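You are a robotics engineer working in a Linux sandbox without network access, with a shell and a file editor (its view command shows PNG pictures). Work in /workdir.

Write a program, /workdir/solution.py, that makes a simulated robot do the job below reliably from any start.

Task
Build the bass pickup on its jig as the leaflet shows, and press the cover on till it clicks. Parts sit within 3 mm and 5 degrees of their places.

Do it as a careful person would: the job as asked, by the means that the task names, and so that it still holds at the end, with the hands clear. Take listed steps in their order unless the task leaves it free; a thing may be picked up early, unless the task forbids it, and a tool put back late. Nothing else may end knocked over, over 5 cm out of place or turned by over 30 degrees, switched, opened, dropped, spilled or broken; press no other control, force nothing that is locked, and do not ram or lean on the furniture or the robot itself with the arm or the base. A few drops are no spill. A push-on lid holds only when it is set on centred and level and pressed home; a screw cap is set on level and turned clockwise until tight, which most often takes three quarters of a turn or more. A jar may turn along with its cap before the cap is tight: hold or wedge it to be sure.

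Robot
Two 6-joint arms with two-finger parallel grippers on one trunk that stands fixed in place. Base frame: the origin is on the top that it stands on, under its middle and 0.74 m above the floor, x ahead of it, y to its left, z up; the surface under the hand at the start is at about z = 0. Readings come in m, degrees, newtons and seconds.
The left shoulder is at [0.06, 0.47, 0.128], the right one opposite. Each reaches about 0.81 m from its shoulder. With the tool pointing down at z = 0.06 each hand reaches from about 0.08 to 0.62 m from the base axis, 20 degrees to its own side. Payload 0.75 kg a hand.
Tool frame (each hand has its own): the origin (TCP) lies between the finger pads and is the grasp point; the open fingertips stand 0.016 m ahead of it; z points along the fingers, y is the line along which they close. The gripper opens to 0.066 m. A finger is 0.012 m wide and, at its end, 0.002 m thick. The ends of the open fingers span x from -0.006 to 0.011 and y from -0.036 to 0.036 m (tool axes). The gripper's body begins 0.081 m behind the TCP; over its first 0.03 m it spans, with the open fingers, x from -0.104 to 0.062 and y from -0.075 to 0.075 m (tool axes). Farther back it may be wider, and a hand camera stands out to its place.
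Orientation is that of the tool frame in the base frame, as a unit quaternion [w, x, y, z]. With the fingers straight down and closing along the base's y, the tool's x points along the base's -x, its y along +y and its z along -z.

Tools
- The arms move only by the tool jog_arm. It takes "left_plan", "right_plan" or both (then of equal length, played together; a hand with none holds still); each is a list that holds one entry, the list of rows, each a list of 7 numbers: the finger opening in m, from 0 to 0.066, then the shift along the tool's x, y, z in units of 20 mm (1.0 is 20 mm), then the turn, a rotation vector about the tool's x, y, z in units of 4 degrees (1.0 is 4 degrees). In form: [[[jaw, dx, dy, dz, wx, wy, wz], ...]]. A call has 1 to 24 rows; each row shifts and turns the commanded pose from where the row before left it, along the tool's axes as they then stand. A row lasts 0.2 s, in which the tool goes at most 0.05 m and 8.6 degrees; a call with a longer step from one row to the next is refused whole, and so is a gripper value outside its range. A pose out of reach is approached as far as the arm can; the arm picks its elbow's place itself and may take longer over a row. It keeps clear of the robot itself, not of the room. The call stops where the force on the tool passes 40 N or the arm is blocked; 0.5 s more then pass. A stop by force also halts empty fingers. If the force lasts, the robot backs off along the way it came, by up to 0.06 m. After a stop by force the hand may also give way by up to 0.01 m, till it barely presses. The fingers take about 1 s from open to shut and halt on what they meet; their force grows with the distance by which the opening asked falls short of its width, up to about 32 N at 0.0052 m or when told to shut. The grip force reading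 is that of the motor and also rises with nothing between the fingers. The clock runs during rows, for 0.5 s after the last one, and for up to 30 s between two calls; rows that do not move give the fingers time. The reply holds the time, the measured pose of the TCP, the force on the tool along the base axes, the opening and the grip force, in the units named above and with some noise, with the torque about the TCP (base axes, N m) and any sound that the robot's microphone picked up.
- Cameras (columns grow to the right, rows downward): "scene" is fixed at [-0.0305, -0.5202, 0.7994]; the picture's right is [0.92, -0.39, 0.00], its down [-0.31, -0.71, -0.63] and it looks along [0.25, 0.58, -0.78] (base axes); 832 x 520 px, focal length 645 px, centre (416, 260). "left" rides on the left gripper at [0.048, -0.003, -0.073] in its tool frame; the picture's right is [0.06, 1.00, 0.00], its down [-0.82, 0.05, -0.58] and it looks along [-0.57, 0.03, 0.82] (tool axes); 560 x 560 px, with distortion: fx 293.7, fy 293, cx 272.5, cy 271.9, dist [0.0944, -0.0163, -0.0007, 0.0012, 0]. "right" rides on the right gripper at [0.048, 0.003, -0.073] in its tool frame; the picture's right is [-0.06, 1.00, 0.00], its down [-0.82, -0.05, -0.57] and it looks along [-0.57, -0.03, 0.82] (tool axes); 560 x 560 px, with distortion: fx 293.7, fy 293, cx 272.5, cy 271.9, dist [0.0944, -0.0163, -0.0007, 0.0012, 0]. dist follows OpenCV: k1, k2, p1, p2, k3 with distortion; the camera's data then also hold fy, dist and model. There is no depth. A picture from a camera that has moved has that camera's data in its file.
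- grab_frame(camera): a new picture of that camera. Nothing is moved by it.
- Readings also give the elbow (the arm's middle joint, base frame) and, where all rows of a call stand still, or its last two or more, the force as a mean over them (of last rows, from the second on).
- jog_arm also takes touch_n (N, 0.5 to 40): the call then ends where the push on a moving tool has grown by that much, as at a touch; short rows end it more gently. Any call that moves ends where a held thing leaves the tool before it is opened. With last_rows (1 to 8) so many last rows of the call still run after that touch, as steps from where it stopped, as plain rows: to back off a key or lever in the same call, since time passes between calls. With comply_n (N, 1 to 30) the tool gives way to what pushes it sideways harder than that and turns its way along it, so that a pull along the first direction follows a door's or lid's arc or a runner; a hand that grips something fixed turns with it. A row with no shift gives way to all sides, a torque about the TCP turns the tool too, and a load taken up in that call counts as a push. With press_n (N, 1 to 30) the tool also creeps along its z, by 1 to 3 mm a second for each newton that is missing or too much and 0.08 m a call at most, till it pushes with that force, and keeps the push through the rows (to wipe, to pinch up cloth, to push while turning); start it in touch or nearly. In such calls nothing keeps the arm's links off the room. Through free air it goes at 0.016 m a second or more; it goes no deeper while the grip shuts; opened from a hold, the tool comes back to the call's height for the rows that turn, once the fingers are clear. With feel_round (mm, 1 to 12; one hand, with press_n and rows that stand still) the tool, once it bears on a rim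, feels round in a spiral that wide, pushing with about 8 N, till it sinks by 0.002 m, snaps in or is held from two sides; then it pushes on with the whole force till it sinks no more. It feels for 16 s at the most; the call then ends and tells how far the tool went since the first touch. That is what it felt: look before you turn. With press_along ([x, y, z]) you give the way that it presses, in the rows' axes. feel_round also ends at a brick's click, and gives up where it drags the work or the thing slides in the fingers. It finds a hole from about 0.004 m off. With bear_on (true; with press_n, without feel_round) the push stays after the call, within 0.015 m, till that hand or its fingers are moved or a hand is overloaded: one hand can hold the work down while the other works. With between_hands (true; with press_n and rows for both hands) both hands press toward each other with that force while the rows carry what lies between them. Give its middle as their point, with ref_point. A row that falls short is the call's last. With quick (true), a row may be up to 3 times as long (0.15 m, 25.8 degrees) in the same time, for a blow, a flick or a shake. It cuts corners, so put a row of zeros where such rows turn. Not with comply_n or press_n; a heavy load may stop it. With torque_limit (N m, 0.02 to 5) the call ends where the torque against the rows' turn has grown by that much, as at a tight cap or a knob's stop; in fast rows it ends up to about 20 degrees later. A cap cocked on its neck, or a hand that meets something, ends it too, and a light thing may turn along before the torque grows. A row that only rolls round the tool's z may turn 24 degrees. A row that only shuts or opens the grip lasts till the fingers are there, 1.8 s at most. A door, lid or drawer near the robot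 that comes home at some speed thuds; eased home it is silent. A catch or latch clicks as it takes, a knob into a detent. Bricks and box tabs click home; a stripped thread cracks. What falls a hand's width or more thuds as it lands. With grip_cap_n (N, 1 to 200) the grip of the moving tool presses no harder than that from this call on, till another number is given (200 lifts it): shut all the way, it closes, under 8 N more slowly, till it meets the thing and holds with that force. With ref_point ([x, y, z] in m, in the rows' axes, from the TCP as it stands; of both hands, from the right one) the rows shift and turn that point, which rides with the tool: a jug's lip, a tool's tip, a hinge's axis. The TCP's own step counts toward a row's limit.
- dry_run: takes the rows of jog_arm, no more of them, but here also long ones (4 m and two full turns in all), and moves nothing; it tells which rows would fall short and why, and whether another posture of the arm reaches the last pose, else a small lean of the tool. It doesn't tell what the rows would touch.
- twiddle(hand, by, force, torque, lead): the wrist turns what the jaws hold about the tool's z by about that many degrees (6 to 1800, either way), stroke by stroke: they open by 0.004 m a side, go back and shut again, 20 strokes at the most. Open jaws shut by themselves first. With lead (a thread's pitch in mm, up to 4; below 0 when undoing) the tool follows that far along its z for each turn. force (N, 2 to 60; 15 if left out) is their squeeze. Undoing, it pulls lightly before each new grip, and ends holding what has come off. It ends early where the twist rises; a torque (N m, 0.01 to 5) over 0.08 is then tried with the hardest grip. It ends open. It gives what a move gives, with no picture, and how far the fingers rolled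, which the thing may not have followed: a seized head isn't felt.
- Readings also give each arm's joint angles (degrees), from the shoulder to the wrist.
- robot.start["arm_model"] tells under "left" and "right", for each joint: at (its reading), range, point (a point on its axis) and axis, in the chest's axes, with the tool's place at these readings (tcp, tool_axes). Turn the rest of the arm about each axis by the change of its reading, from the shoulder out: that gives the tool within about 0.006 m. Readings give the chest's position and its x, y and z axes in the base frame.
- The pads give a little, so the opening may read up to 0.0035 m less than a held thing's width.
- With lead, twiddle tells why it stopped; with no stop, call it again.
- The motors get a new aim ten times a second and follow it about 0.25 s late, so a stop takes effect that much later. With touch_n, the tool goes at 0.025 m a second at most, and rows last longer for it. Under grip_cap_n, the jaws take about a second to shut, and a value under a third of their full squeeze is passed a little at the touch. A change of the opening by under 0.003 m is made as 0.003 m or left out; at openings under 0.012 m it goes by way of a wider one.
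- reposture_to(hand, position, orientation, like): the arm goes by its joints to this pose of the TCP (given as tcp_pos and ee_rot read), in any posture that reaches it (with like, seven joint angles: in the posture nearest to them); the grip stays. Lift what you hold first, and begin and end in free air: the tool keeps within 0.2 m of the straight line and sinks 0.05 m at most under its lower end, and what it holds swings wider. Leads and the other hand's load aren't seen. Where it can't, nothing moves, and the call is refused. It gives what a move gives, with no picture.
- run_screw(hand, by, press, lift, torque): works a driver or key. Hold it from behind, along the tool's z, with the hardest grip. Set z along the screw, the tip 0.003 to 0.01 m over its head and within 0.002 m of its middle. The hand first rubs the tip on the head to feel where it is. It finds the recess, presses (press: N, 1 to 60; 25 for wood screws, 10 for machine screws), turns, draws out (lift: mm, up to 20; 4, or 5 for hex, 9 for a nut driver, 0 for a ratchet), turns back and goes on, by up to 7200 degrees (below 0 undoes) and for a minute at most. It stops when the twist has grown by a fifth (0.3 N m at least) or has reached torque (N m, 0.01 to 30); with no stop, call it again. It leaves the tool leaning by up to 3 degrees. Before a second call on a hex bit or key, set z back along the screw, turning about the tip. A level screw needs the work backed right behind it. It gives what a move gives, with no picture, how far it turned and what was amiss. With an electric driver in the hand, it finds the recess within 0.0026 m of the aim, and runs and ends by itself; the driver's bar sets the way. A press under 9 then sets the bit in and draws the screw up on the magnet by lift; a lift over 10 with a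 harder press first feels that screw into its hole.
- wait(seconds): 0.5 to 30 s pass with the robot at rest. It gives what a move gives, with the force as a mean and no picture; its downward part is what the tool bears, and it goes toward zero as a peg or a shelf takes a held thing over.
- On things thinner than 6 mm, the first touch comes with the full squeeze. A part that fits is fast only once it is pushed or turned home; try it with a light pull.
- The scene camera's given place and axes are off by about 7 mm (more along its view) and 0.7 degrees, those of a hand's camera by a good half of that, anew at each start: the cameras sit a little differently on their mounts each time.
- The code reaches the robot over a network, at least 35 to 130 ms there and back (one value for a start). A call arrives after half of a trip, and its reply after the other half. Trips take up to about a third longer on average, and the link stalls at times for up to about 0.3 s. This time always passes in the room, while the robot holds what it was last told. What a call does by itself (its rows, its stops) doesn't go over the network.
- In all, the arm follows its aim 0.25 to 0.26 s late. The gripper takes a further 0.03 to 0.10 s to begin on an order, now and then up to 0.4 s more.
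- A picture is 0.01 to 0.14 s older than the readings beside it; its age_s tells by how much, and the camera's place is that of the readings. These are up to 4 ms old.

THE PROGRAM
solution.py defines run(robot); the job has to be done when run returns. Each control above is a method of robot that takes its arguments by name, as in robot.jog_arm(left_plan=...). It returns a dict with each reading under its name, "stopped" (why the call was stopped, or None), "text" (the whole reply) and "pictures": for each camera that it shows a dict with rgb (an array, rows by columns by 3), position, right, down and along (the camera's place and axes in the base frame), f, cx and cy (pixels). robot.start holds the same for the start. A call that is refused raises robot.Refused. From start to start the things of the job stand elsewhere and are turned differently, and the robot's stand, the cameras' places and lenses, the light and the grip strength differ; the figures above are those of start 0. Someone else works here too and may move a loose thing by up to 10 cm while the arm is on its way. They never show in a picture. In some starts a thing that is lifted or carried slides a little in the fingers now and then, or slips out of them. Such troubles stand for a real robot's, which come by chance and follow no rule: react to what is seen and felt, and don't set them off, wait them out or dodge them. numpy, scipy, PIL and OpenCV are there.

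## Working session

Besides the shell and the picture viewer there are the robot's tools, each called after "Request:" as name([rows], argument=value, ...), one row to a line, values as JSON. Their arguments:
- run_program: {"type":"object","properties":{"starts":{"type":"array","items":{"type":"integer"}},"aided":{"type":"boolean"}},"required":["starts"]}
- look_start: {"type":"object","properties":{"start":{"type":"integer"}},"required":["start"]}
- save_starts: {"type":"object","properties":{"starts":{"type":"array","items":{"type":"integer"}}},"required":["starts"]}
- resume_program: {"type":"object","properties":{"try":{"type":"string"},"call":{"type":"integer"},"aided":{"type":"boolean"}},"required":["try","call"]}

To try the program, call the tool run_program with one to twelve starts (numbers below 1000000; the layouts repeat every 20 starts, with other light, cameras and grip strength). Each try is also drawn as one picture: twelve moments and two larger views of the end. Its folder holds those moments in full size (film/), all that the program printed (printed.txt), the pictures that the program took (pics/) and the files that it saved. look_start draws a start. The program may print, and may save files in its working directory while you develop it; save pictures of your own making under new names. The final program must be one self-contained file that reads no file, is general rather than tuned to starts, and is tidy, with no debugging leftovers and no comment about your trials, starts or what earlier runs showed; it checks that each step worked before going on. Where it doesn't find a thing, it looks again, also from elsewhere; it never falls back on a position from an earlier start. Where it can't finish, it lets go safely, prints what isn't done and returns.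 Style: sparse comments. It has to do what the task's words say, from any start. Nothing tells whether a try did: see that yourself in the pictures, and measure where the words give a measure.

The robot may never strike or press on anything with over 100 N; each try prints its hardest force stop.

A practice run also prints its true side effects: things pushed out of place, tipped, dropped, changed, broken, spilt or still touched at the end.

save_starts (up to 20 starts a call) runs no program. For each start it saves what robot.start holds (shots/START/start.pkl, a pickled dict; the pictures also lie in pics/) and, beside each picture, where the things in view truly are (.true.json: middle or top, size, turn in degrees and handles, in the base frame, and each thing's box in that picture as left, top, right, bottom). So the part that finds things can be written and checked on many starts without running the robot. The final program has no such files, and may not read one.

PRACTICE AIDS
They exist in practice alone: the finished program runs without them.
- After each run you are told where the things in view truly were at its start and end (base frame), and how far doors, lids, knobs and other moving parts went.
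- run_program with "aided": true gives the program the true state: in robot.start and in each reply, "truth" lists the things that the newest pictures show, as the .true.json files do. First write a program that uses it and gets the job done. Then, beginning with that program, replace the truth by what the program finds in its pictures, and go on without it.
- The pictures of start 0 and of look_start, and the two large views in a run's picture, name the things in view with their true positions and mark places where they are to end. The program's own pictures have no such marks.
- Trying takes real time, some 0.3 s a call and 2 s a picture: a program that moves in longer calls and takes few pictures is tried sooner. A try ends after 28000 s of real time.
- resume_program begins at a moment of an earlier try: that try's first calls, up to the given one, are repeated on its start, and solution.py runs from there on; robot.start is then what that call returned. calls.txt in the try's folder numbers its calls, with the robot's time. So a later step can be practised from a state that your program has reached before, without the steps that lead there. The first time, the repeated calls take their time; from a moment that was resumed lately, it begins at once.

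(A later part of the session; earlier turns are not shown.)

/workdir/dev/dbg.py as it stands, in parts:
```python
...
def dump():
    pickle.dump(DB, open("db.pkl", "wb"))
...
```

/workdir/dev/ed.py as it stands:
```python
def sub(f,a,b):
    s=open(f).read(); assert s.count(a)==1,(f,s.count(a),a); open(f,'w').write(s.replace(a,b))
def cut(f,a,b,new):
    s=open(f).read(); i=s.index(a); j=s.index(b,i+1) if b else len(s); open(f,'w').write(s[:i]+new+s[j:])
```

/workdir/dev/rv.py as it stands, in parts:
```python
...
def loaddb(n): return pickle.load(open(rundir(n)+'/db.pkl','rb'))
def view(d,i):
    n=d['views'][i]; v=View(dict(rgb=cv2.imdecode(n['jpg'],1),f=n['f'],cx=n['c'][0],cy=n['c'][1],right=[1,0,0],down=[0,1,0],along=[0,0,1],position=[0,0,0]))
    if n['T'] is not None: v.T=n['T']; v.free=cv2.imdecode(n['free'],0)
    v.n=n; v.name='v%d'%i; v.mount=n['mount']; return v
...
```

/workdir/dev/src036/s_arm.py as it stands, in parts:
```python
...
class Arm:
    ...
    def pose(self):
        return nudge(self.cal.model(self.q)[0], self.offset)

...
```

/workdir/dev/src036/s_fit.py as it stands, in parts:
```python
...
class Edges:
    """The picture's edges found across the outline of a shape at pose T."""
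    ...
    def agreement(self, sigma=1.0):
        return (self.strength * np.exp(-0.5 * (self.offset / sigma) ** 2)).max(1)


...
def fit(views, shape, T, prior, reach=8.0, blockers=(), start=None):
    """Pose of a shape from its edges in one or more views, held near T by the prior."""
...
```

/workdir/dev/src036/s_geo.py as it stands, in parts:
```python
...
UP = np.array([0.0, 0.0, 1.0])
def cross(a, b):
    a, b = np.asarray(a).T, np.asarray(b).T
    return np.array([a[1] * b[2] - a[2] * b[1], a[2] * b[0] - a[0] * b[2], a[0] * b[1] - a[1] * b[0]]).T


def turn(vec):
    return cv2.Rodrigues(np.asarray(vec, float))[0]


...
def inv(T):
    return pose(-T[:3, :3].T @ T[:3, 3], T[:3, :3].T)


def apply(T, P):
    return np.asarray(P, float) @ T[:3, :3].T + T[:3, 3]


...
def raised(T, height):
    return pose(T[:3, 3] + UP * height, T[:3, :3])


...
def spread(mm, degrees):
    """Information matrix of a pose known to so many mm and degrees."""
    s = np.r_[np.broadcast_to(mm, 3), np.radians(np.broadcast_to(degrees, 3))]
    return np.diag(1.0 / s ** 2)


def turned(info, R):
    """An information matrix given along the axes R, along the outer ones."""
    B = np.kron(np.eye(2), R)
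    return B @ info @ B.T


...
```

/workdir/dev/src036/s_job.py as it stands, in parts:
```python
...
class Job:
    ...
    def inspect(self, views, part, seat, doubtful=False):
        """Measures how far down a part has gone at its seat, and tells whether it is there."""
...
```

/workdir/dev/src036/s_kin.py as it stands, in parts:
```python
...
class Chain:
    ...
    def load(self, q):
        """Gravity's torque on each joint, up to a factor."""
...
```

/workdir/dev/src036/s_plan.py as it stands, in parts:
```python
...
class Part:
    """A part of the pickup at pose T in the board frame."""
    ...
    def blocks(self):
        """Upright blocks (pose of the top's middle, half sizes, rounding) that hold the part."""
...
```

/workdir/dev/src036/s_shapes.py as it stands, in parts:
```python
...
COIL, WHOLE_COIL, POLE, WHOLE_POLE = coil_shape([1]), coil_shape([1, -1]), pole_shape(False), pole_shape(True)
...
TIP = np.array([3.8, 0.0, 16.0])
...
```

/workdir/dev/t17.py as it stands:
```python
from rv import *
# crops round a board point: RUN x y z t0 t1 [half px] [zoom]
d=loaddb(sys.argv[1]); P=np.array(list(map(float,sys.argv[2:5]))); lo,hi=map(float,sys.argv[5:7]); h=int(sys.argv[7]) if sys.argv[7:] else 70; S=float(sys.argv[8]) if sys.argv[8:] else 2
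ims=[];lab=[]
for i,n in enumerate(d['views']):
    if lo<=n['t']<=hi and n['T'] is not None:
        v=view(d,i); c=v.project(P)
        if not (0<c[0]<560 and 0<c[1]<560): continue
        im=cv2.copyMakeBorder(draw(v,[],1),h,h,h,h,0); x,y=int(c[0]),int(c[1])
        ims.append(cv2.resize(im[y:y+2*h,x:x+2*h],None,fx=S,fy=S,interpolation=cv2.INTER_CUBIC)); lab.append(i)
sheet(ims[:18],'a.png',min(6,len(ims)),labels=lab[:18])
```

```bash
cd /workdir/dev && cat dbg.py | head -80; cat s_plan.py
```

```text
import numpy as np, cv2, pickle
np.set_printoptions(suppress=True, linewidth=200, precision=2)
DEG = np.array([1, 1, 1, 57.3, 57.3, 57.3])
DB = dict(moves=[], views=[], text=[], t=0.0)
def log(*a):
    s = "%6.1f " % DB["t"] + " ".join("%.2f" % x if isinstance(x, (float, np.floating)) else str(x) for x in a)
    DB["text"].append(s)
    if DB.get("echo"): print(s)
    else:
        with open("dbg.txt", "a") as f: f.write(s + "\n")
def note_move(arm, tag):
    r = arm.reply; DB["t"] = r.get("time", 0)
    DB["moves"].append(dict(side=arm.side, t=DB["t"], q=arm.q.copy(), cmd=arm.command.copy(), synced=arm.synced, tag=tag, width=arm.width, jaw=arm.jaw, force=r.get(arm.side + "_force"), mean=r.get(arm.side + "_mean force")))
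    extra = [k for k in r if not k.startswith(("left", "right", "chest")) and k not in ("stopped", "time", "text", "pictures", "truth", "stops so far")]
    if extra: log("   reply:", [(k, r[k]) for k in extra])
def note_picture(arm, view):
    view.name = "v%d" % len(DB["views"])
    DB["views"].append(dict(side=arm.side, q=arm.q.copy(), width=arm.width, f=view.f, c=view.c, t=DB["t"], mount=arm.mount.copy(), T=None, items=[], jpg=cv2.imencode(".jpg", view.rgb, [1, 97, cv2.IMWRITE_JPEG_SAMPLING_FACTOR, cv2.IMWRITE_JPEG_SAMPLING_FACTOR_444])[1]))
    view.note = DB["views"][-1]
def note_pose(view):
    view.note["T"] = view.T.copy(); view.note["free"] = cv2.imencode(".png", view.free)[1]
def note_item(view, shape, T):
    import sys
    G = sys.modules["s_shapes"].__dict__ if "s_shapes" in sys.modules else globals()
    if hasattr(view, "note"): view.note["items"].append(([k for k, v in G.items() if v is shape and k.isupper()][0], T.copy()))
def dump():
    pickle.dump(DB, open("db.pkl", "wb"))
import time as _time
class Timed:
    def __init__(self, robot): self.__dict__.update(robot=robot, spent={}, t0=_time.time())
    def __getattr__(self, name):
        f = getattr(self.robot, name)
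        if name not in ("jog_arm", "grab_frame", "reposture_to", "wait", "dry_run"): return f
        def g(*a, **k):
            t = _time.time()
            try: return f(*a, **k)
            finally: self.spent[name] = self.spent.get(name, 0) + _time.time() - t
        return g
    def report(self): log("REAL", round(_time.time() - self.t0), {k: round(v) for k, v in self.spent.items()}, "cpu", round(_time.process_time()))
from s_arm import *
# ---- parts and the room round them

DOWN = np.diag([-1.0, 1.0, -1.0])


class Part:
    """A part of the pickup at pose T in the board frame."""

    SHAPES = {"baseplate": [PLATE], "magnet": [MAGNET, WHOLE_MAGNET], "coil": [COIL, WHOLE_COIL], "pole": [POLE, LYING_POLE], "cover": [COVER]}
    SIZES = {"baseplate": (22.5, 43.4, 3.45), "magnet": (5.5, 34.1, 2.4), "coil": (10.9, 42.0, 6.15),
             "pole": (4.75, 4.75, 10.0), "cover": (25.5, 46.5, 9.6)}

    def __init__(self, kind, T):
        self.kind, self.T, self.score, self.staged, self.pressed = kind, T, 0.0, False, False
        self.half = np.array(self.SIZES[kind])

    @property
    def centre(self):
        return apply(self.T, UP * self.half[2])

    @property
    def upright(self):
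        return abs(self.T[2, 2]) > 0.7

    @property
    def shape(self):
        return self.SHAPES[self.kind][0 if self.upright else -1]

    @property
    def box(self):
        return self.T, self.half * [-1, -1.3 if self.kind == "baseplate" else -1, 0], self.half * [1, 1.3 if self.kind == "baseplate" else 1, 2]

    @property
    def lie(self):
        """Its attitude when it rests level on the face that is now lowest."""
        return self.stance()[0][:3, :3].T @ self.T[:3, :3]

    @property
    def flipped(self):
        return self.T @ pose(UP * 2 * self.half[2], rot("y", 180))

    def stance(self):
        """A frame under the part's middle with z up and y along its length, and its half sizes there."""
        up = int(np.abs(self.T[2, :3]).argmax())
        across, along = sorted({0, 1, 2} - {up}, key=lambda k: self.half[k])
        y, z = self.T[:3, along], self.T[:3, up] * np.sign(self.T[2, up])
        return pose(self.centre - z * self.half[up], np.c_[cross(y, z), y, z]), self.half[[across, along, up]]

    def lay(self, T):
        """Takes a new pose; parts with two like faces are counted the right way up."""
        self.T = T
        if self.kind == "pole" and not self.upright:
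            y = unit(T[:3, 2] * [-1, -1, 0])
            self.T = pose(self.centre, np.c_[cross(y, UP), y, UP]) @ pose((0, 10, 0), rot("x", 90))
        elif T[2, 2] < -0.7 and self.kind in ("pole", "coil", "magnet"):
            self.T = self.flipped

    def blocks(self):
        """Upright blocks (pose of the top's middle, half sizes, rounding) that hold the part."""
        F, half = self.stance()
        if self.kind == "baseplate":
            boxes = PLATE.boxes + [(np.array([x, y, 0]) - 1.2, np.array([x + 1.2, y + 1.2, PIN_TOP])) for x in ROWS for y in (-38, 38)]
            return [(F @ pose(np.r_[(a + b)[:2] / 2, b[2]]), (b - a)[:2] / 2, 0.0) for a, b in boxes]
        rounding = {"pole": 4.75, "coil": 7.0, "cover": 4.0}.get(self.kind, 0.0) * self.upright
        return [(F @ pose(UP * 2 * half[2]), half[:2] - rounding, rounding)]


def block(x, y, hx, hy, top, rounding=0.0):
    return pose((x, y, top)), np.array([hx, hy]) - rounding, rounding


SURFACES = [block(0, 0, 2000, 2000, 0), block(25.35, 0, 115, 280, BOARD_TOP), block(0, 0, 45, 75, JIG_TOP),
            block(-24.8, -189.25, 38.1, 71.3, 20.55, 5)]
FITTINGS = [block(0, y, 1.9, 1.9, JIG_TOP + 7.5, 1.9) for y in (-51.1, 51.1)]
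FITTINGS += [block(x, y + d, hx, 3.5, z) for (x, y, z), hx, span in zip(RESTS.values(), (20, 10), (26, 20)) for d in (-span, span)]
ROBOT = [(0, 0, 52, 100), (-35, 0, 50, 400)] + [(x, y, r, top) for y in (-470, 470) for x, r, top in ((70, 100, 18), (55, 60, 190))]


def ground(xy):
    """Height of the mat, board, jig or rack under these points."""
    x, y = xy[..., 0], xy[..., 1]
    return np.max([T[2, 3] * (abs(x - T[0, 3]) < half[0] + r) * (abs(y - T[1, 3]) < half[1] + r) for T, half, r in SURFACES], 0)


def finger_points():
    rows = []
    for h in (0, 2.5, 5, 8, 12, 16, 21, 27, 34, 43, 56):
        for x in np.linspace(-1.2 - 0.363 * h, 8.8 + 0.2 * h, 3 + int(h / 14)):
            rows += [(x, y, 16 - h) for y in np.linspace(0.1 * h, 2 + 0.44 * h, 2 + int(h / 22))]
    return np.array(rows)


def body_points():
    corners = np.array([(62, 0), (62, 45), (35, 75), (-45, 75), (-104, 40), (-104, 0)], float)
    rim = np.vstack([np.linspace(a, b, 4)[:-1] for a, b in zip(corners, corners[1:])] + [corners[-1:]])
    rim = np.vstack([rim, rim * [1, -1]])
    layers = ((1.0, -81), (0.6, -81), (1.0, -125), (0.55, -200))
    return np.vstack([np.c_[rim * scale, np.full(len(rim), z)] for scale, z in layers] + [[(62, y, -62) for y in (-22, 0, 22)]])


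FINGER_POINTS, BODY_POINTS = finger_points(), body_points()


class Room:
    """What a hand has to keep clear of."""

    def __init__(self, parts, leaflet, trunk):
        blocks = SURFACES + FITTINGS + [b for part in parts for b in part.blocks()]
        self.top = max(T[2, 3] + np.abs(T[2, :2]) @ (half + r) for T, half, r in blocks)
        blocks += [block(trunk[0] + x, trunk[1] + y, r, r, top, r) for x, y, r, top in ROBOT]
        self.back = np.array([inv(b[0]) for b in blocks])
        self.half, self.rounding = np.array([b[1] for b in blocks]), np.array([b[2] for b in blocks])
        self.leaflet = inv(leaflet)

    def beside(self, P, headroom):
        """Least distance sideways from the points to anything that they don't pass over."""
        local = P @ self.back[:, :3, :3].transpose(0, 2, 1) + self.back[:, None, :3, 3]
        b, p = np.nonzero(local[..., 2] < headroom)
        out = np.abs(local[b, p, :2]) - self.half[b]
        near = np.linalg.norm(np.maximum(out, 0), axis=1) + np.minimum(out.max(1, initial=-99), 0) - self.rounding[b]
        face = apply(self.leaflet, P)
        before = -face[(np.abs(face[:, 1]) < 225) & (face[:, 2] < 310), 0]
        return min(near.min(initial=99), before.min(initial=99))

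    def clearance(self, T, opening):
        """Room round the hand at pose T; its body needs more than its fingers."""
        F = FINGER_POINTS + [0, opening / 2, 0]
        F, body = np.vstack([F, F * [1, -1, 1]]), apply(T, BODY_POINTS)
        fingers = self.beside(apply(T, F), 0.4 + 0.06 * (16 - F[:, 2]))
        return min(fingers, self.beside(body, 6.0) - 3)


def strain(arm, T):
    """How near a pose is to the arm's limits: 0 is easy, over 15 leaves no margin, infinity is out of reach."""
    q = arm.joints_for(T)
    if q is None:
        return np.inf
    read = arm.chain.forward(q)
    stretch = np.linalg.norm(apply(read, arm.chain.wrist) - arm.chain.shoulder)
    spare = np.r_[np.degrees(np.minimum(q - arm.chain.range[:, 0], arm.chain.range[:, 1] - q)) / 3 - 1.6,
                  np.degrees(WAIST_LIMIT - q[0]) * 2 - 2, (594 - stretch) / 6, (stretch - 170) / 20, arm.off_foot(read) / 5 - 1,
                  np.degrees(q[4]) / 8 - 1.5, 8 - np.degrees(abs(q[3])) / 12]
    return np.inf if spare.min() < -1.3 else float((np.maximum(1 - spare / 3, 0) ** 2).sum() + 15 * (spare.min() < 0))


def hand_at(tip, heading, pitch=0.0, roll=0.0):
    """Tool pose with the fingertips at a point and the camera looking toward the heading."""
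    R = rot("z", heading) @ DOWN @ rot("y", pitch) @ rot("x", roll)
    return pose(np.asarray(tip, float) - R @ TIP, R)


def outward(arm, point):
    """The heading from the arm's shoulder to a point."""
    d = np.asarray(point)[:2] - (arm.chain.shoulder + arm.cal.x[:3])[:2]
    return np.degrees(np.arctan2(d[1], d[0]))


def viewpoint(arm, room, point, distance, twist=0.0):
    """A pose whose picture shows the point clear of the fingers, and its cost."""
    best = (np.inf, None)
    choices = sorted((abs(turned) / 40 + np.hypot(pitch, roll) / 10, turned, pitch, roll) for turned in (0, -40, 40, -80, 80)
                     for pitch in (0, -12, 12, -24, 24) for roll in (0, -8, 8, -16, 16, -26, 26, -36, 36))
    for cost, turned, pitch, roll in choices:
        if cost >= best[0]:
            break
        T = hand_at(point, outward(arm, point) + twist + turned, pitch, roll) @ pose((0, 0, -distance))
        cost += strain(arm, T)
        if cost < best[0] and room.clearance(T, 66) > 12:
            best = (cost, T)
    return best


# ---- choosing a grasp

# How far below a part's top the fingertips go, the best first
DEPTHS = {"baseplate": (5.2, 3.8, 2.8), "magnet": (3.6, 2.8), "coil": (6.0, 3.2), "cover": (9.0, 6.0)}
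# How high over its seat a part first meets what guides it, and how high it may be let go
ENTRY = {"baseplate": (7.5, 4.2), "magnet": (4.8, 1.6), "coil": (6.4, 4.3), "pole": (17.1, 10.0), "cover": (17.5, 9.0)}
HOVER = 42.0


def grasps(part):
    """Ways to hold a part, the plainest first: cost, tool pose, and what tells the grasp apart in the hand."""
    F, (hx, _, hz) = part.stance()
    standing = part.kind == "pole" and part.upright
    if standing:
        choices = range(0, 360, 15), (0, -9, 9, -18, 18, -27, 27, -36, 36, -45), (0,), (0,), (9.0, 6.0)
    elif part.kind == "pole":
        choices = (90, 270), (0, -9, 9, -18, 18, -26, 26, -33, -38, -44, 36), (0, -7, 7, -14, 14), (0, -4, 4, -7, 7), (8.0, 6.7)
    else:
        choices = (90, 270), (0, -7, 7, -14, 14, -21, 21, -28, 28), (0, -4, 4, -8, 8, -12, 12, -17, 17), (0, -11, 11), DEPTHS[part.kind]
    table = np.array(list(itertools.product(*choices)), float)
    heading, pitch, roll, shift, depth = table.T
    R = F[:3, :3] @ Rotation.from_euler("ZYX", np.c_[heading, 180 + pitch, roll], degrees=True).as_matrix()
    height = 2 * hz - depth - hx * np.sin(np.radians(abs(roll))) + 2.5 * np.sin(np.radians(abs(pitch)))
    at = apply(F, np.c_[0 * shift, shift, height]) - R @ TIP
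    cost = 0.3 * (depth.max() - depth) + abs(roll) / 4 + abs(shift) / 12 + abs(pitch) / 25 + np.maximum(pitch, 0) / 20
    cost += (np.degrees(np.arccos(np.minimum(-R[:, 2, 2], 1))) / 25) ** 2
    return ((cost[k], pose(at[k], R[k]), tuple(table[k, int(standing):])) for k in np.argsort(cost, kind="stable"))


def likenesses(part, T):
    """The poses in which a part looks as it does at T."""
    middle = pose(UP * part.half[2])
    turns = [rot("z", a) for a in range(0, 360, 15 if part.kind == "pole" and abs(T[2, 2]) > 0.7 else 180)]
    if part.kind == "pole":
        turns = [R @ rot("x", a) for R in turns for a in (0, 180)]
    return [T @ middle @ pose(R=R) @ inv(middle) for R in turns]


def twisted(arm, T):
    return (angle(unit(-T[:3, 0] * [1, 1, 0]), rot("z", outward(arm, T[:3, 3]))[:, 0]) / 110) ** 2


def awkward(arm, T):
    """Cost of working at a tool pose and of hovering over it."""
    cost = strain(arm, T)
    return cost if cost == np.inf else max(cost, strain(arm, raised(T, HOVER)))


def erecting(arms, room, middle):
    """Cost of gripping a lying pole with the hand leaning so far along it that it can be stood up."""
    heading = np.degrees(np.arctan2(middle[1, 2], middle[0, 2]))
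    tools = [hand_at(middle[:3, 3] - UP, heading + back, pitch) for back in (0, 180) for pitch in (-38, 33)]
    return min([awkward(arm, T) + twisted(arm, T) for T in tools if room.clearance(T, 22) > 4 for arm in arms], default=np.inf)


def landing(arm, room, part, hold, goals, limit=np.inf):
    """The best goal for a held part: cost, its pose, and the height at which the fingers stop."""
    best, opening = (limit, None, None), 2 * part.stance()[1][0] + 7
    tools = [(cost, goal, highest, goal @ inv(hold)) for cost, goal, highest in goals]
    tools = [(cost + twisted(arm, T), goal, highest, T) for cost, goal, highest, T in tools if T[2, 2] < -0.5]
    for cost, goal, highest, T in sorted(tools, key=lambda option: option[0]):
        if cost > best[0] - 0.3:
            break
        if room.clearance(raised(T, highest), opening) < 1.2 or (cost := cost + awkward(arm, T)) > best[0] - 0.3:
            continue
        for stop in np.linspace(0, highest, 9):
            spare = room.clearance(raised(T, stop), opening)
            if spare >= 1.2:
                best = min(best, (cost + max(0, 3 - spare) / 3 + 0.3 * stop / highest, goal, stop), key=lambda option: option[0])
                break
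    return best


def seating(arm, room, part, goals):
    """What it costs an arm to set a part on one of the goals, if it can grip it as it likes."""
    best, tried = 20.0, set()
    for base, T, key in grasps(part):
        if base < best - 0.3 and key not in tried:
            tried.add(key)
            best = min(best, base + landing(arm, room, part, inv(T) @ part.T, goals, best - base)[0])
    return best


class Plan:
    def __init__(self, cost, arm=None, hold=None, opening=None, goal=None):
        self.cost, self.arm, self.hold, self.opening, self.goal = cost, arm, hold, opening, goal


def plan_move(arms, room, part, goals, shunned=(), limit=14.0):
    """The best way to take a part to one of the goals, each a cost, a pose and a height to let go from."""
    best, landings, width = Plan(limit), {}, 2 * part.stance()[1][0]
    for base, T, key in grasps(part):
        if base >= best.cost - 0.3:
            break
        gaps = None
        for arm in arms:
            failures = sum(side == arm.side and np.linalg.norm(gap(T, S) * [1, 1, 1, 60, 60, 60]) < 14 for side, S in shunned)
            cost = base + 0.3 * arm.parked + failures ** 2
            cost += twisted(arm, T) + landings.get((arm.side, key), (0,))[0]
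            if cost >= best.cost or cost + (here := awkward(arm, T)) >= best.cost:
                continue
            if gaps is None:
                gaps = [(min(room.clearance(T, width + 2 * g), g - 1), g) for g in (6.0, 3.5)]
            spare, g = max(gaps)
            if spare < 0.8:
                break
            hold = inv(T) @ part.T
            if (arm.side, key) not in landings:
                landings[arm.side, key] = landing(arm, room, part, hold, goals, best.cost - base)
                cost += landings[arm.side, key][0]
            cost += here + max(0, 4 - spare) / 1.5
            if cost < best.cost and landings[arm.side, key][1] is not None:
                best = Plan(cost, arm, hold, min(width + 2 * g, 66), landings[arm.side, key][1])
    return best if best.arm else None
```

```bash
cd /workdir/dev && cat > t25.py <<'E'
"""held poles: how well do the criteria tell the true hold from wrong ones"""
from rv import *
from s_plan import *
import copy, re
cases=[]
for f in sorted(glob.glob('/workdir/runs/0[23]*/db.pkl')):
    run=f.split('/')[3]
    if int(run[:3]) not in (28,29,30,31,36): continue
    d=pickle.load(open(f,'rb'))
    for i,n in enumerate(d['views']):
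        for k,T in n['items']:
            if k=='WHOLE_POLE': cases.append((run,i,n,T))
print(len(cases))
pickle.dump(cases,open('heldpoles.pkl','wb'))
E
python t25.py; ls -la heldpoles.pkl
cat > t26.py <<'E'
from rv import *
from s_plan import *
import copy
cases=pickle.load(open('heldpoles.pkl','rb'))
def mk(n):
    v=view(dict(views=[n]),0); v.free=np.full_like(v.free,255); v.free[:3]=0;v.free[-3:]=0;v.free[:,:3]=0;v.free[:,-3:]=0
    return v
def agree(v,shape,T):
    e=Edges(v,shape,T,3.0)
    return e.agreement().mean() if e.count else 0
out=[]
for c,(run,i,n,T) in enumerate(cases):
    if c%2: continue
    v=mk(n); tool=v.T@inv(v.mount); pads=apply(tool,TIP-3*UP)
    def attempt(slide,swing):
        S=raised(pose(pads)@pose(R=turn(tool[:3,1]*np.radians(swing)))@pose(-pads)@T,-slide)
        loose=np.array([np.r_[UP*2,0,0,0],np.r_[cross(tool[:3,1],S[:3,3]-pads),tool[:3,1]]*0.04])
        cov=np.linalg.inv(turned(spread([0.2,0.4,0.2],[1.5,0.5,1]),tool[:3,:3]))
        return fit(v,WHOLE_POLE,S,np.linalg.inv(cov+loose.T@loose),6)
    rows=[]
    for slide in (0,3,6,9,-3,-6):
        for swing in (0,-9,9,-20,20):
            f=attempt(slide,swing)
            p=Part('pole',f.T)
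            depth=max(B[2,3] for B,_,_ in p.blocks())-apply(tool,TIP)[2]
            dev=np.linalg.norm(apply(f.T,[(0,0,0),(0,0,20)])-apply(T,[(0,0,0),(0,0,20)]),axis=1)
            rows.append((slide,swing,f.score,agree(v,POLE,f.T),depth,dev[0],dev[1],f.count,p.upright))
    out.append((run,i,np.array(rows)))
pickle.dump(out,open('t26.pkl','wb'))
E
time python t26.py
```

```text
1360
-rw-r--r-- 1 agent agent 160673806 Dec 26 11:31 heldpoles.pkl
real	2m16.832s
user	2m16.685s
sys	0m0.312s
```

```bash
cd /workdir/dev && cat > t27.py <<'E'
import pickle,numpy as np
np.set_printoptions(suppress=True,linewidth=200,precision=2)
out=pickle.load(open('t26.pkl','rb'))
W=np.array([r[0,2] for _,_,r in out]); Tp=np.array([r[0,3] for _,_,r in out]); D=np.array([r[0,4] for _,_,r in out])
print('whole',np.percentile(W,[0,1,5,25,50,75,95]),'top',np.percentile(Tp,[0,1,5,25,50,75,95]),'depth',np.percentile(D,[0,1,5,25,50,75,95]))
for name,crit in dict(whole=lambda r:r[:,2],top=lambda r:r[:,3],mean=lambda r:(r[:,2]+r[:,3])/2,w2=lambda r:(2*r[:,2]+r[:,3])/3).items():
    for pin in (0,1):
        m=[];ms=[]
        for run,i,r in out:
            c=crit(r); wrong=(r[:,5]>2.5)&((r[:,4]>1)|(pin==0))
            m.append(c[0]-c[wrong].max() if wrong.any() else 1)
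            w=wrong&(r[:,1]==0); ms.append(c[0]-c[w].max() if w.any() else 1)
        print(name,pin,'all',np.percentile(m,[0,0.5,1,5,25,50]),'slides',np.percentile(ms,[0,0.5,1,5,25,50]))
for run,i,r in out:
    c=(r[:,2]+r[:,3])/2; wrong=(r[:,5]>2.5)&(r[:,4]>1)
    if wrong.any() and c[wrong].max()>c[0]+0.02: print(run,i,r[0,2:],r[wrong][c[wrong].argmax()])
E
python t27.py
```

```text
whole [0.29 0.51 0.55 0.61 0.66 0.71 0.76] top [0.   0.   0.25 0.65 0.71 0.77 0.83] depth [-7.5   4.39  5.36  8.02  8.84  9.44 10.39]
whole 0 all [-0.14 -0.12 -0.1  -0.04  0.02  0.05] slides [-0.14 -0.03  0.01  0.08  0.15  0.2 ]
whole 1 all [-0.14 -0.12 -0.1  -0.04  0.02  0.06] slides [-0.06  0.02  0.05  0.11  0.17  0.22]
top 0 all [-0.71 -0.61 -0.59 -0.17  0.06  0.09] slides [-0.27 -0.17 -0.15  0.    0.25  0.32]
top 1 all [-0.71 -0.61 -0.59 -0.16  0.06  0.09] slides [-0.27 -0.17 -0.15  0.05  0.3   0.36]
mean 0 all [-0.31 -0.27 -0.25 -0.08  0.05  0.09] slides [-0.07 -0.05 -0.02  0.08  0.21  0.26]
mean 1 all [-0.31 -0.27 -0.25 -0.07  0.05  0.09] slides [-0.07 -0.04 -0.01  0.11  0.24  0.29]
w2 0 all [-0.18 -0.15 -0.15 -0.04  0.04  0.08] slides [-0.09 -0.03 -0.01  0.1   0.19  0.24]
w2 1 all [-0.18 -0.15 -0.15 -0.04  0.05  0.08] slides [-0.06 -0.01  0.01  0.13  0.21  0.27]
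028_start109 101 [ 0.29  0.23  5.24  0.09  0.03 83.    0.  ] [-3.   20.    0.39  0.28  8.4   7.53  1.31 78.    0.  ]
028_start109 108 [ 0.64  0.    4.67  0.5   0.49 50.    0.  ] [  6.   -20.     0.57   0.49   1.02   7.23   0.76  83.     0.  ]
028_start109 110 [ 0.77  0.    8.86  0.13  0.28 50.    1.  ] [  0.   -20.     0.69   0.71   9.83   3.29   2.17  58.     1.  ]
029_start101 70 [ 0.55  0.61  9.29  0.25  0.21 81.    1.  ] [ 6.   20.    0.6   0.61  6.68  3.66  3.7  83.    1.  ]
029_start103 108 [ 0.72  0.    6.24  0.25  0.15 50.    0.  ] [ 6.    9.    0.54  0.37  3.9   3.47  1.67 83.    0.  ]
029_start103 110 [ 0.75  0.    5.13  0.02  0.05 50.    1.  ] [  3.   -20.     0.45   0.43   1.03   4.31   6.93  83.     1.  ]
029_start106 73 [ 0.66  0.7  10.07  0.14  0.15 82.    1.  ] [ 0.   -9.    0.7   0.7  12.07  3.13  2.37 81.    1.  ]
029_start106 87 [ 0.53  0.34  6.71  0.2   0.17 83.    0.  ] [ -6.   -20.     0.45   0.47  12.15   2.62   8.83  83.     0.  ]
029_start106 94 [ 0.64  0.    6.29  0.38  0.3  50.    0.  ] [  0.   -20.     0.57   0.59   4.12   5.78   1.15  83.     0.  ]
029_start106 96 [ 0.68  0.    5.31  0.08  0.15 50.    1.  ] [ 0.   20.    0.53  0.5   4.79  4.25  1.   83.    1.  ]
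029_start107 96 [ 0.38  0.14  3.07  0.31  0.11 82.    0.  ] [-3.   20.    0.44  0.41  9.87 10.34  4.22 79.    0.  ]
029_start110 70 [ 0.52  0.53  9.37  0.07  0.03 82.    1.  ] [ 6.   20.    0.56  0.56  6.77  4.83  3.43 82.    1.  ]
029_start110 103 [ 0.59  0.    5.72  0.64  0.56 50.    0.  ] [ 9.    9.    0.49  0.4   1.63  5.34  4.3  83.    0.  ]
030_start115 103 [ 0.8   0.    6.68  0.17  0.14 50.    0.  ] [ 6.    9.    0.6   0.44  4.54  3.55  1.02 83.    0.  ]
030_start116 113 [ 0.72  0.    5.64  0.78  0.83 50.    0.  ] [ 9.    9.    0.62  0.5   2.75  4.83  2.56 83.    0.  ]
030_start116 115 [ 0.72  0.    5.76  0.09  0.06 50.    1.  ] [ -3.   -20.     0.49   0.47   8.58   3.15   5.85  83.     1.  ]
030_start117 94 [ 0.62  0.73  6.61  0.33  0.33 80.    1.  ] [ 3.   -9.    0.71  0.68  7.04  3.4   0.21 72.    1.  ]
030_start118 103 [ 0.49  0.49  5.29  0.02  0.02 82.    0.  ] [ 3.   20.    0.57  0.47  1.57  6.88  0.19 78.    0.  ]
030_start126 94 [ 0.69  0.    6.04  0.16  0.04 50.    0.  ] [  3.   -20.     0.59   0.63   2.88   6.16   0.26  83.     0.  ]
030_start126 96 [ 0.74  0.    5.46  0.17  0.1  50.    1.  ] [-3.    9.    0.62  0.61  5.56  2.61  0.56 83.    1.  ]
030_start126 108 [ 0.55  0.62  7.01  0.16  0.14 79.    1.  ] [ 9.    9.    0.67  0.67  5.96  4.14  0.92 44.    1.  ]
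030_start126 110 [ 0.68  0.7   6.29  0.08  0.08 79.    1.  ] [ 9.    9.    0.71  0.71  4.7   4.4   1.68 44.    1.  ]
030_start127 94 [ 0.5   0.27  5.56  0.12  0.07 83.    0.  ] [ 0.    9.    0.54  0.34  6.63  2.52  0.43 83.    0.  ]
030_start127 101 [ 0.69  0.    5.74  0.71  0.51 50.    0.  ] [  0.   -20.     0.62   0.6    2.96   6.27   0.19  83.     0.  ]
030_start127 103 [ 0.75  0.    4.24  0.06  0.11 50.    1.  ] [  0.   -20.     0.6    0.57   4.61   5.03   0.81  83.     1.  ]
031_start121 173 [ 0.7   0.    5.78  0.59  0.63 50.    0.  ] [  3.   -20.     0.62   0.58   2.43   7.72   0.6   83.     0.  ]
031_start121 175 [ 0.69  0.    6.71  0.28  0.08 50.    1.  ] [ 0.   20.    0.54  0.53  5.61  3.77  1.56 83.    1.  ]
031_start121 177 [ 0.61  0.    5.81  0.08  0.06 50.    0.  ] [  3.   -20.     0.55   0.52   1.31   7.81   0.88  83.     0.  ]
031_start139 191 [ 0.54  0.   10.52  3.49  3.74 50.    0.  ] [-6.    9.    0.51  0.53 12.2   4.19  6.49 54.    0.  ]
031_start139 193 [ 0.6   0.    2.79  0.08  0.06 50.    1.  ] [ -3.   -20.     0.43   0.39   5.68   2.92   6.98  83.     1.  ]
036_start146 59 [ 0.57  0.68  7.45  0.21  0.06 82.    1.  ] [ 6.    9.    0.63  0.77  5.56  2.55  1.98 82.    1.  ]
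036_start146 84 [ 0.63  0.69  8.37  0.27  0.29 81.    1.  ] [ 6.   20.    0.67  0.69  6.5   4.42  2.96 83.    1.  ]
036_start146 96 [ 0.66  0.    6.38  0.41  0.42 50.    0.  ] [  6.   -20.     0.6    0.62   2.37   6.85   0.43  83.     0.  ]
036_start146 98 [ 0.67  0.    4.99  0.08  0.1  50.    1.  ] [ 0.   20.    0.57  0.51  4.03  4.37  1.36 83.    1.  ]
036_start147 94 [ 0.51  0.25  6.76  2.12  0.35 82.    0.  ] [-3.    9.    0.6   0.4   7.23  3.6   0.64 82.    0.  ]
036_start147 101 [ 0.73  0.    5.88  0.3   0.21 50.    0.  ] [  3.   -20.     0.62   0.59   2.92   6.38   0.47  83.     0.  ]
036_start147 103 [ 0.69  0.    5.14  0.1   0.03 50.    1.  ] [  0.   -20.     0.58   0.57   5.6    5.09   1.23  83.     1.  ]
036_start149 87 [ 0.31  0.17  5.26  0.22  0.12 83.    0.  ] [-6.   -9.    0.31  0.35 10.53  4.32  6.17 83.    0.  ]
036_start149 94 [ 0.68  0.    5.56  0.58  0.27 50.    0.  ] [  0.   -20.     0.63   0.54   3.25   5.37   0.33  83.     0.  ]
036_start149 96 [ 0.72  0.    4.44  0.28  0.11 50.    1.  ] [ -3.   -20.     0.51   0.59   7.57   5.71   3.13  83.     1.  ]
036_start150 103 [ 0.7   0.    5.73  0.4   0.4  50.    0.  ] [  0.   -20.     0.57   0.52   6.09   3.37   3.3   71.     0.  ]
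036_start152 68 [ 0.55  0.59  8.58  0.19  0.21 82.    1.  ] [ 3.   20.    0.6   0.59  6.82  4.56  2.73 83.    1.  ]
036_start153 124 [ 0.64  0.67  9.    0.12  0.02 83.    1.  ] [ 0.   20.    0.66  0.72  8.23  4.23  1.99 50.    1.  ]
036_start155 61 [ 0.55  0.37 -7.5   0.45  0.46 82.    1.  ] [ -6.   -20.     0.53   0.53   1.29  14.43   9.17  77.     1.  ]
036_start155 63 [ 0.55  0.62 -1.2   0.85  0.84 79.    1.  ] [-6.   20.    0.68  0.77  6.46 10.96  6.89 82.    1.  ]
036_start155 95 [ 0.54  0.62  9.21  0.21  0.15 82.    1.  ] [ 6.   20.    0.6   0.61  6.98  3.65  3.3  83.    1.  ]
036_start155 107 [ 0.51  0.38  7.66  0.27  0.43 83.    0.  ] [ 3.   20.    0.55  0.46  1.77  8.7   3.46 83.    0.  ]
036_start155 109 [ 0.47  0.38  7.26  0.07  0.08 83.    0.  ] [-6.   -9.    0.43  0.53 12.54  7.45  3.25 68.    0.  ]
036_start155 114 [ 0.72  0.    5.58  0.64  0.73 50.    0.  ] [ 9.    9.    0.6   0.44  2.72  4.41  2.78 83.    0.  ]
036_start156 125 [ 0.67  0.    6.63  0.46  0.34 50.    0.  ] [ -6.   -20.     0.55   0.53   7.83   3.85   2.22  79.     0.  ]
036_start156 127 [ 0.7   0.    5.9   0.06  0.16 50.    1.  ] [  3.   -20.     0.42   0.44   1.6    4.56   7.78  83.     1.  ]
```

```bash
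cd /workdir/dev && python - <<'E'
from rv import *
d=loaddb('36_155')
print([(i,round(n['t'],1)) for i,n in enumerate(d['views']) if 320<n['t']<345])
E
python t17.py 36_155 11 18 54 320 342 50 3; cat x6.py x8.py; cat t24.py
```

```text
[(65, 321.2), (66, 324.1), (67, 328.7), (68, 332.1), (69, 334.1), (70, 336.0), (71, 338.8), (72, 340.9)]


Plain = Job


class Job(Plain):
    """fault injection: lets parts fall on the way"""

    def put(self, arm, goals, seat=None):
        if not hasattr(self, "rng"):
            self.rng = np.random.default_rng(int(np.asarray(self.robot.start["pictures"]["left"]["rgb"], np.int64).sum()))
            self.todo = {0, 1, int(self.rng.integers(2, 4)), int(self.rng.integers(4, 8)), int(self.rng.integers(8, 12)), 12}
        if seat is not None and SEATS.index(seat) in self.todo:
            self.todo.remove(SEATS.index(seat))
            goal, stop = self.way_down(arm, goals)
            f = self.rng.uniform(0, 0.15) if self.rng.random() < 0.3 else self.rng.uniform(0.1, 1.0)
            a, b = arm.pose, goal @ inv(self.hold)
            T = nudge(a, gap(b, a) * f * [1, 1, 0, 1, 1, 1])
            T = raised(T, self.room().top + 14 - (T @ self.hold)[2, 3])
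            self.go(arm, T)
            log("INJECT", self.held.kind, f, (arm.pose @ self.hold)[:3, 3])
            arm.grip(min(arm.width + 6, 66)); arm.grip(0)
            self.troubles -= 1
            raise Trouble("injected slip")
        return Plain.put(self, arm, goals, seat)


Plain = Job


class Job(Plain):
    """fault injection: lets the magnet fall from a rolled hand until it has landed on its edge"""

    drops, toppled = 0, False

    def undone(self):
        rest = Plain.undone(self)
        if rest[0].kind == "coil":
            self.troubles = 99
        return rest

    def topple(self, arm, part):
        self.toppled = True
        log("TOPPLE", part.centre)
        Plain.topple(self, arm, part)

    def put(self, arm, goals, seat=None):
        if seat is not None and seat.kind == "magnet" and self.drops < 5 and not self.toppled:
            self.drops += 1
            room = self.room()
            spots = [T for _, T, _ in self.spot_goals(self.held, np.eye(3), [arm], 0.0, False)]
            tools = [(h / 10, raised(T @ pose(R=rot("y", roll)), h) @ inv(self.hold)) for T in spots for roll in (-80, 80) for h in (50, 60, 70)]
            tools = [(c + strain(arm, T), T) for c, T in tools if room.clearance(T, 30) > 4]
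            T = min(tools, key=lambda o: o[0])[1]
            arm.move(raised(arm.pose, 90)); arm.move(raised(T, 60), T, mm=20)
            log("INJECT", (arm.pose @ self.hold)[:3, 3])
            arm.grip(66); arm.move(raised(T, 90)); arm.move(self.parking(arm)); arm.grip(0); self.held.T = T @ self.hold; part, self.held = self.held, None
            self.troubles -= self.drops % 2 == 0
            raise Lost(part)
        return Plain.put(self, arm, goals, seat)
from rv import *
from s_find import *
from s_job import SCENERY, SEATS
import time,re
def stock(d,t):
    line=[l for l in d['text'] if 'STOCK' in l and float(l.split()[0])<=t][-1]
    return eval(line.split('STOCK')[1])
def known(d,t):
    K=[Part('baseplate',SEATS[0].T)]
    for kind,shape in (('coil','COIL'),('cover','COVER'),('pole','POLE')):
        for k,c,l,s in stock(d,t):
            if k!=kind: continue
            Ts=[T for n in d['views'] if n['t']<=t for nm,T in n['items'] if nm==shape and np.linalg.norm(Part(kind,T).centre-c)<2]
            if Ts: K.append(Part(kind,Ts[-1]))
    return K
TR={'32_120':(-251,-5,0),'32_139':(-251,-5,0),'32_109':(-151,45,0),'31_120':(-251,-5,0),'31_121':(-251,-5,0),'31_131':(-201,95,0),'31_139':(-251,-5,0)}
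CASES=[('31_120',154,175,(14,94)),('31_131',145,165,(0,37)),('31_139',147,165,(26,180)),('31_121',139,160,(12,90)),('31_121',376,391,(110,46)),('31_120',324,395,None),('31_131',165,228,None),('31_131',229,328,None),('31_139',165,228,None),('32_120',171,186,(0,24)),('32_109',275,296,(12,147)),('32_109',128,148,(29,196)),('32_139',142,156,(3,21)),('32_120',109,124,(25,174)),('32_139',1404,1420,(80,50))]
if __name__=='__main__':
  for k in map(int,sys.argv[1:]) if sys.argv[1:] else range(len(CASES)):
    r,t0,t1,at=CASES[k]
    d=loaddb(r); V=[view(d,i) for i,n in enumerate(d['views']) if t0<=n['t']<=t1 and n['T'] is not None]
    V=V[:5] if at else V
    DB['tell']=bool(sys.argv[1:]); t=time.time()
    lo,hi=((at[0]-140,at[1]-140),(at[0]+140,at[1]+140)) if at else ((-280,-480),(340,450))
    F=find_magnet(V,known(d,60),[(LEAFLET_PLACE,*LEAFLET.boxes[0])]+[(pose(TR[r])@T,*b) for T,*b in SCENERY],lo,hi)
    print(r,t0,len(V),'%.0fs'%(time.time()-t),[(p.centre,p.upright,p.T[:3,1],round(p.score,2),round(float(dark_bar(best_views(V,p.centre),p)),2)) for p in F])
```

View /workdir/dev/a.png

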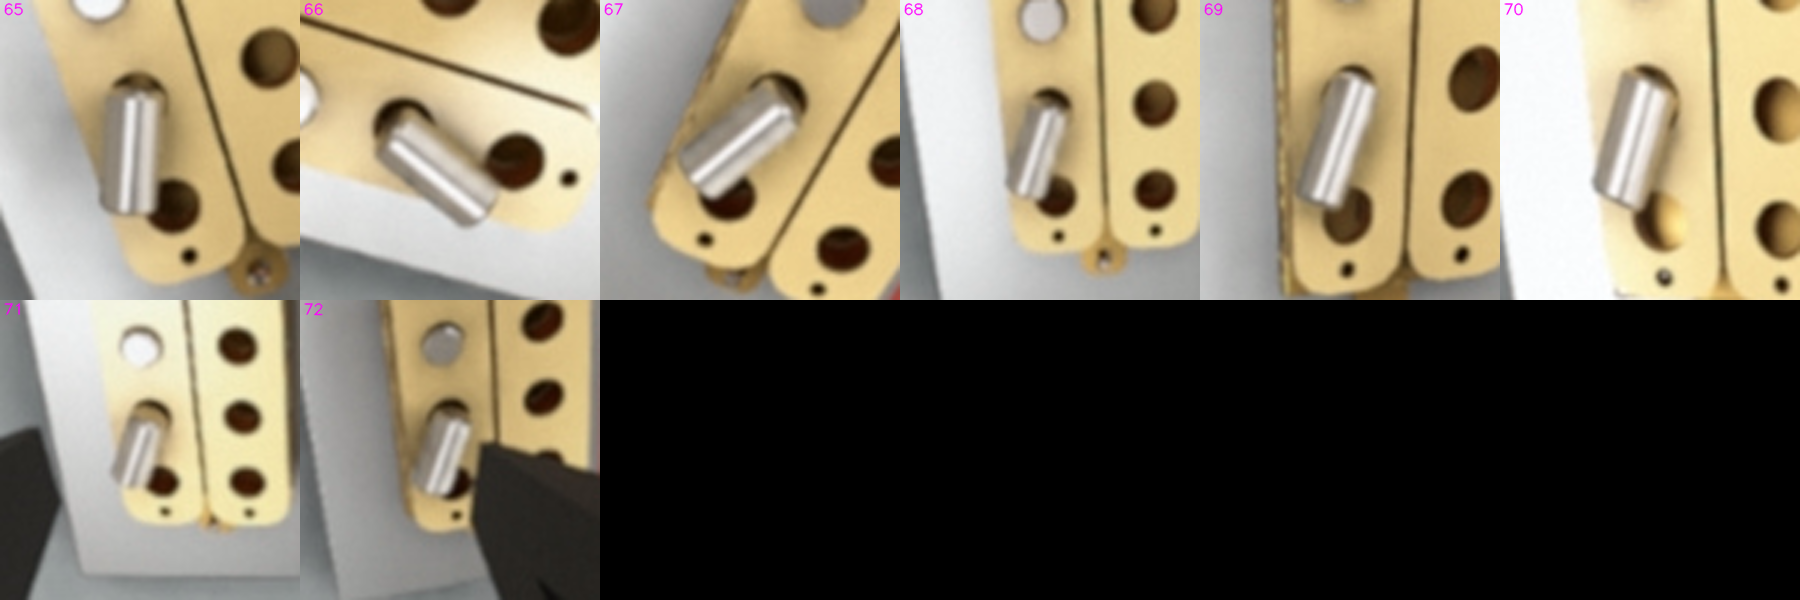

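```bash
cd /workdir/dev && python - <<'E'
from ed import *
import inspect
print(inspect.getsource(sub))
E
f=$(ls ../shots/*/pics/*.true.json | head -1); echo $f; python -c "
import json,sys
d=json.load(open('$f')); print(type(d)); 
for x in (d if isinstance(d,list) else d.get('things',d))[:6]: print(x)"
```

```text
def sub(f,a,b):
    s=open(f).read(); assert s.count(a)==1,(f,s.count(a),a); open(f,'w').write(s.replace(a,b))

../shots/0/pics/000_left.true.json
<class 'dict'>
{'name': 'pickup baseplate', 'centre': [0.206, 0.21, 0.027], 'size': [0.112, 0.045, 0.013], 'yaw': -90.0, 'tilt': 0, 'foot_top_z': [0.021, 0.034]}
{'name': 'bar magnet', 'centre': [0.281, 0.21, 0.023], 'size': [0.068, 0.011, 0.005], 'yaw': -90.0, 'tilt': 0, 'foot_top_z': [0.021, 0.026], 'box': [347, 32, 452, 61]}
{'name': 'pickup coil', 'centre': [0.376, -0.058, 0.019], 'size': [0.084, 0.022, 0.012], 'yaw': 179.0, 'tilt': 0, 'foot_top_z': [0.013, 0.025], 'box': [30, 116, 98, 219]}
{'name': 'pickup coil', 'centre': [0.378, 0.072, 0.019], 'size': [0.084, 0.022, 0.012], 'yaw': 77.0, 'tilt': 0, 'foot_top_z': [0.013, 0.025], 'box': [167, 157, 262, 204]}
{'name': 'pole piece', 'centre': [0.122, -0.152, 0.01], 'size': [0.01, 0.01, 0.02], 'yaw': -111.0, 'tilt': 0, 'foot_top_z': [0.0, 0.02]}
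{'name': 'pole piece', 'centre': [0.163, -0.157, 0.023], 'size': [0.01, 0.01, 0.02], 'yaw': 128.0, 'tilt': 0, 'foot_top_z': [0.013, 0.033]}
```

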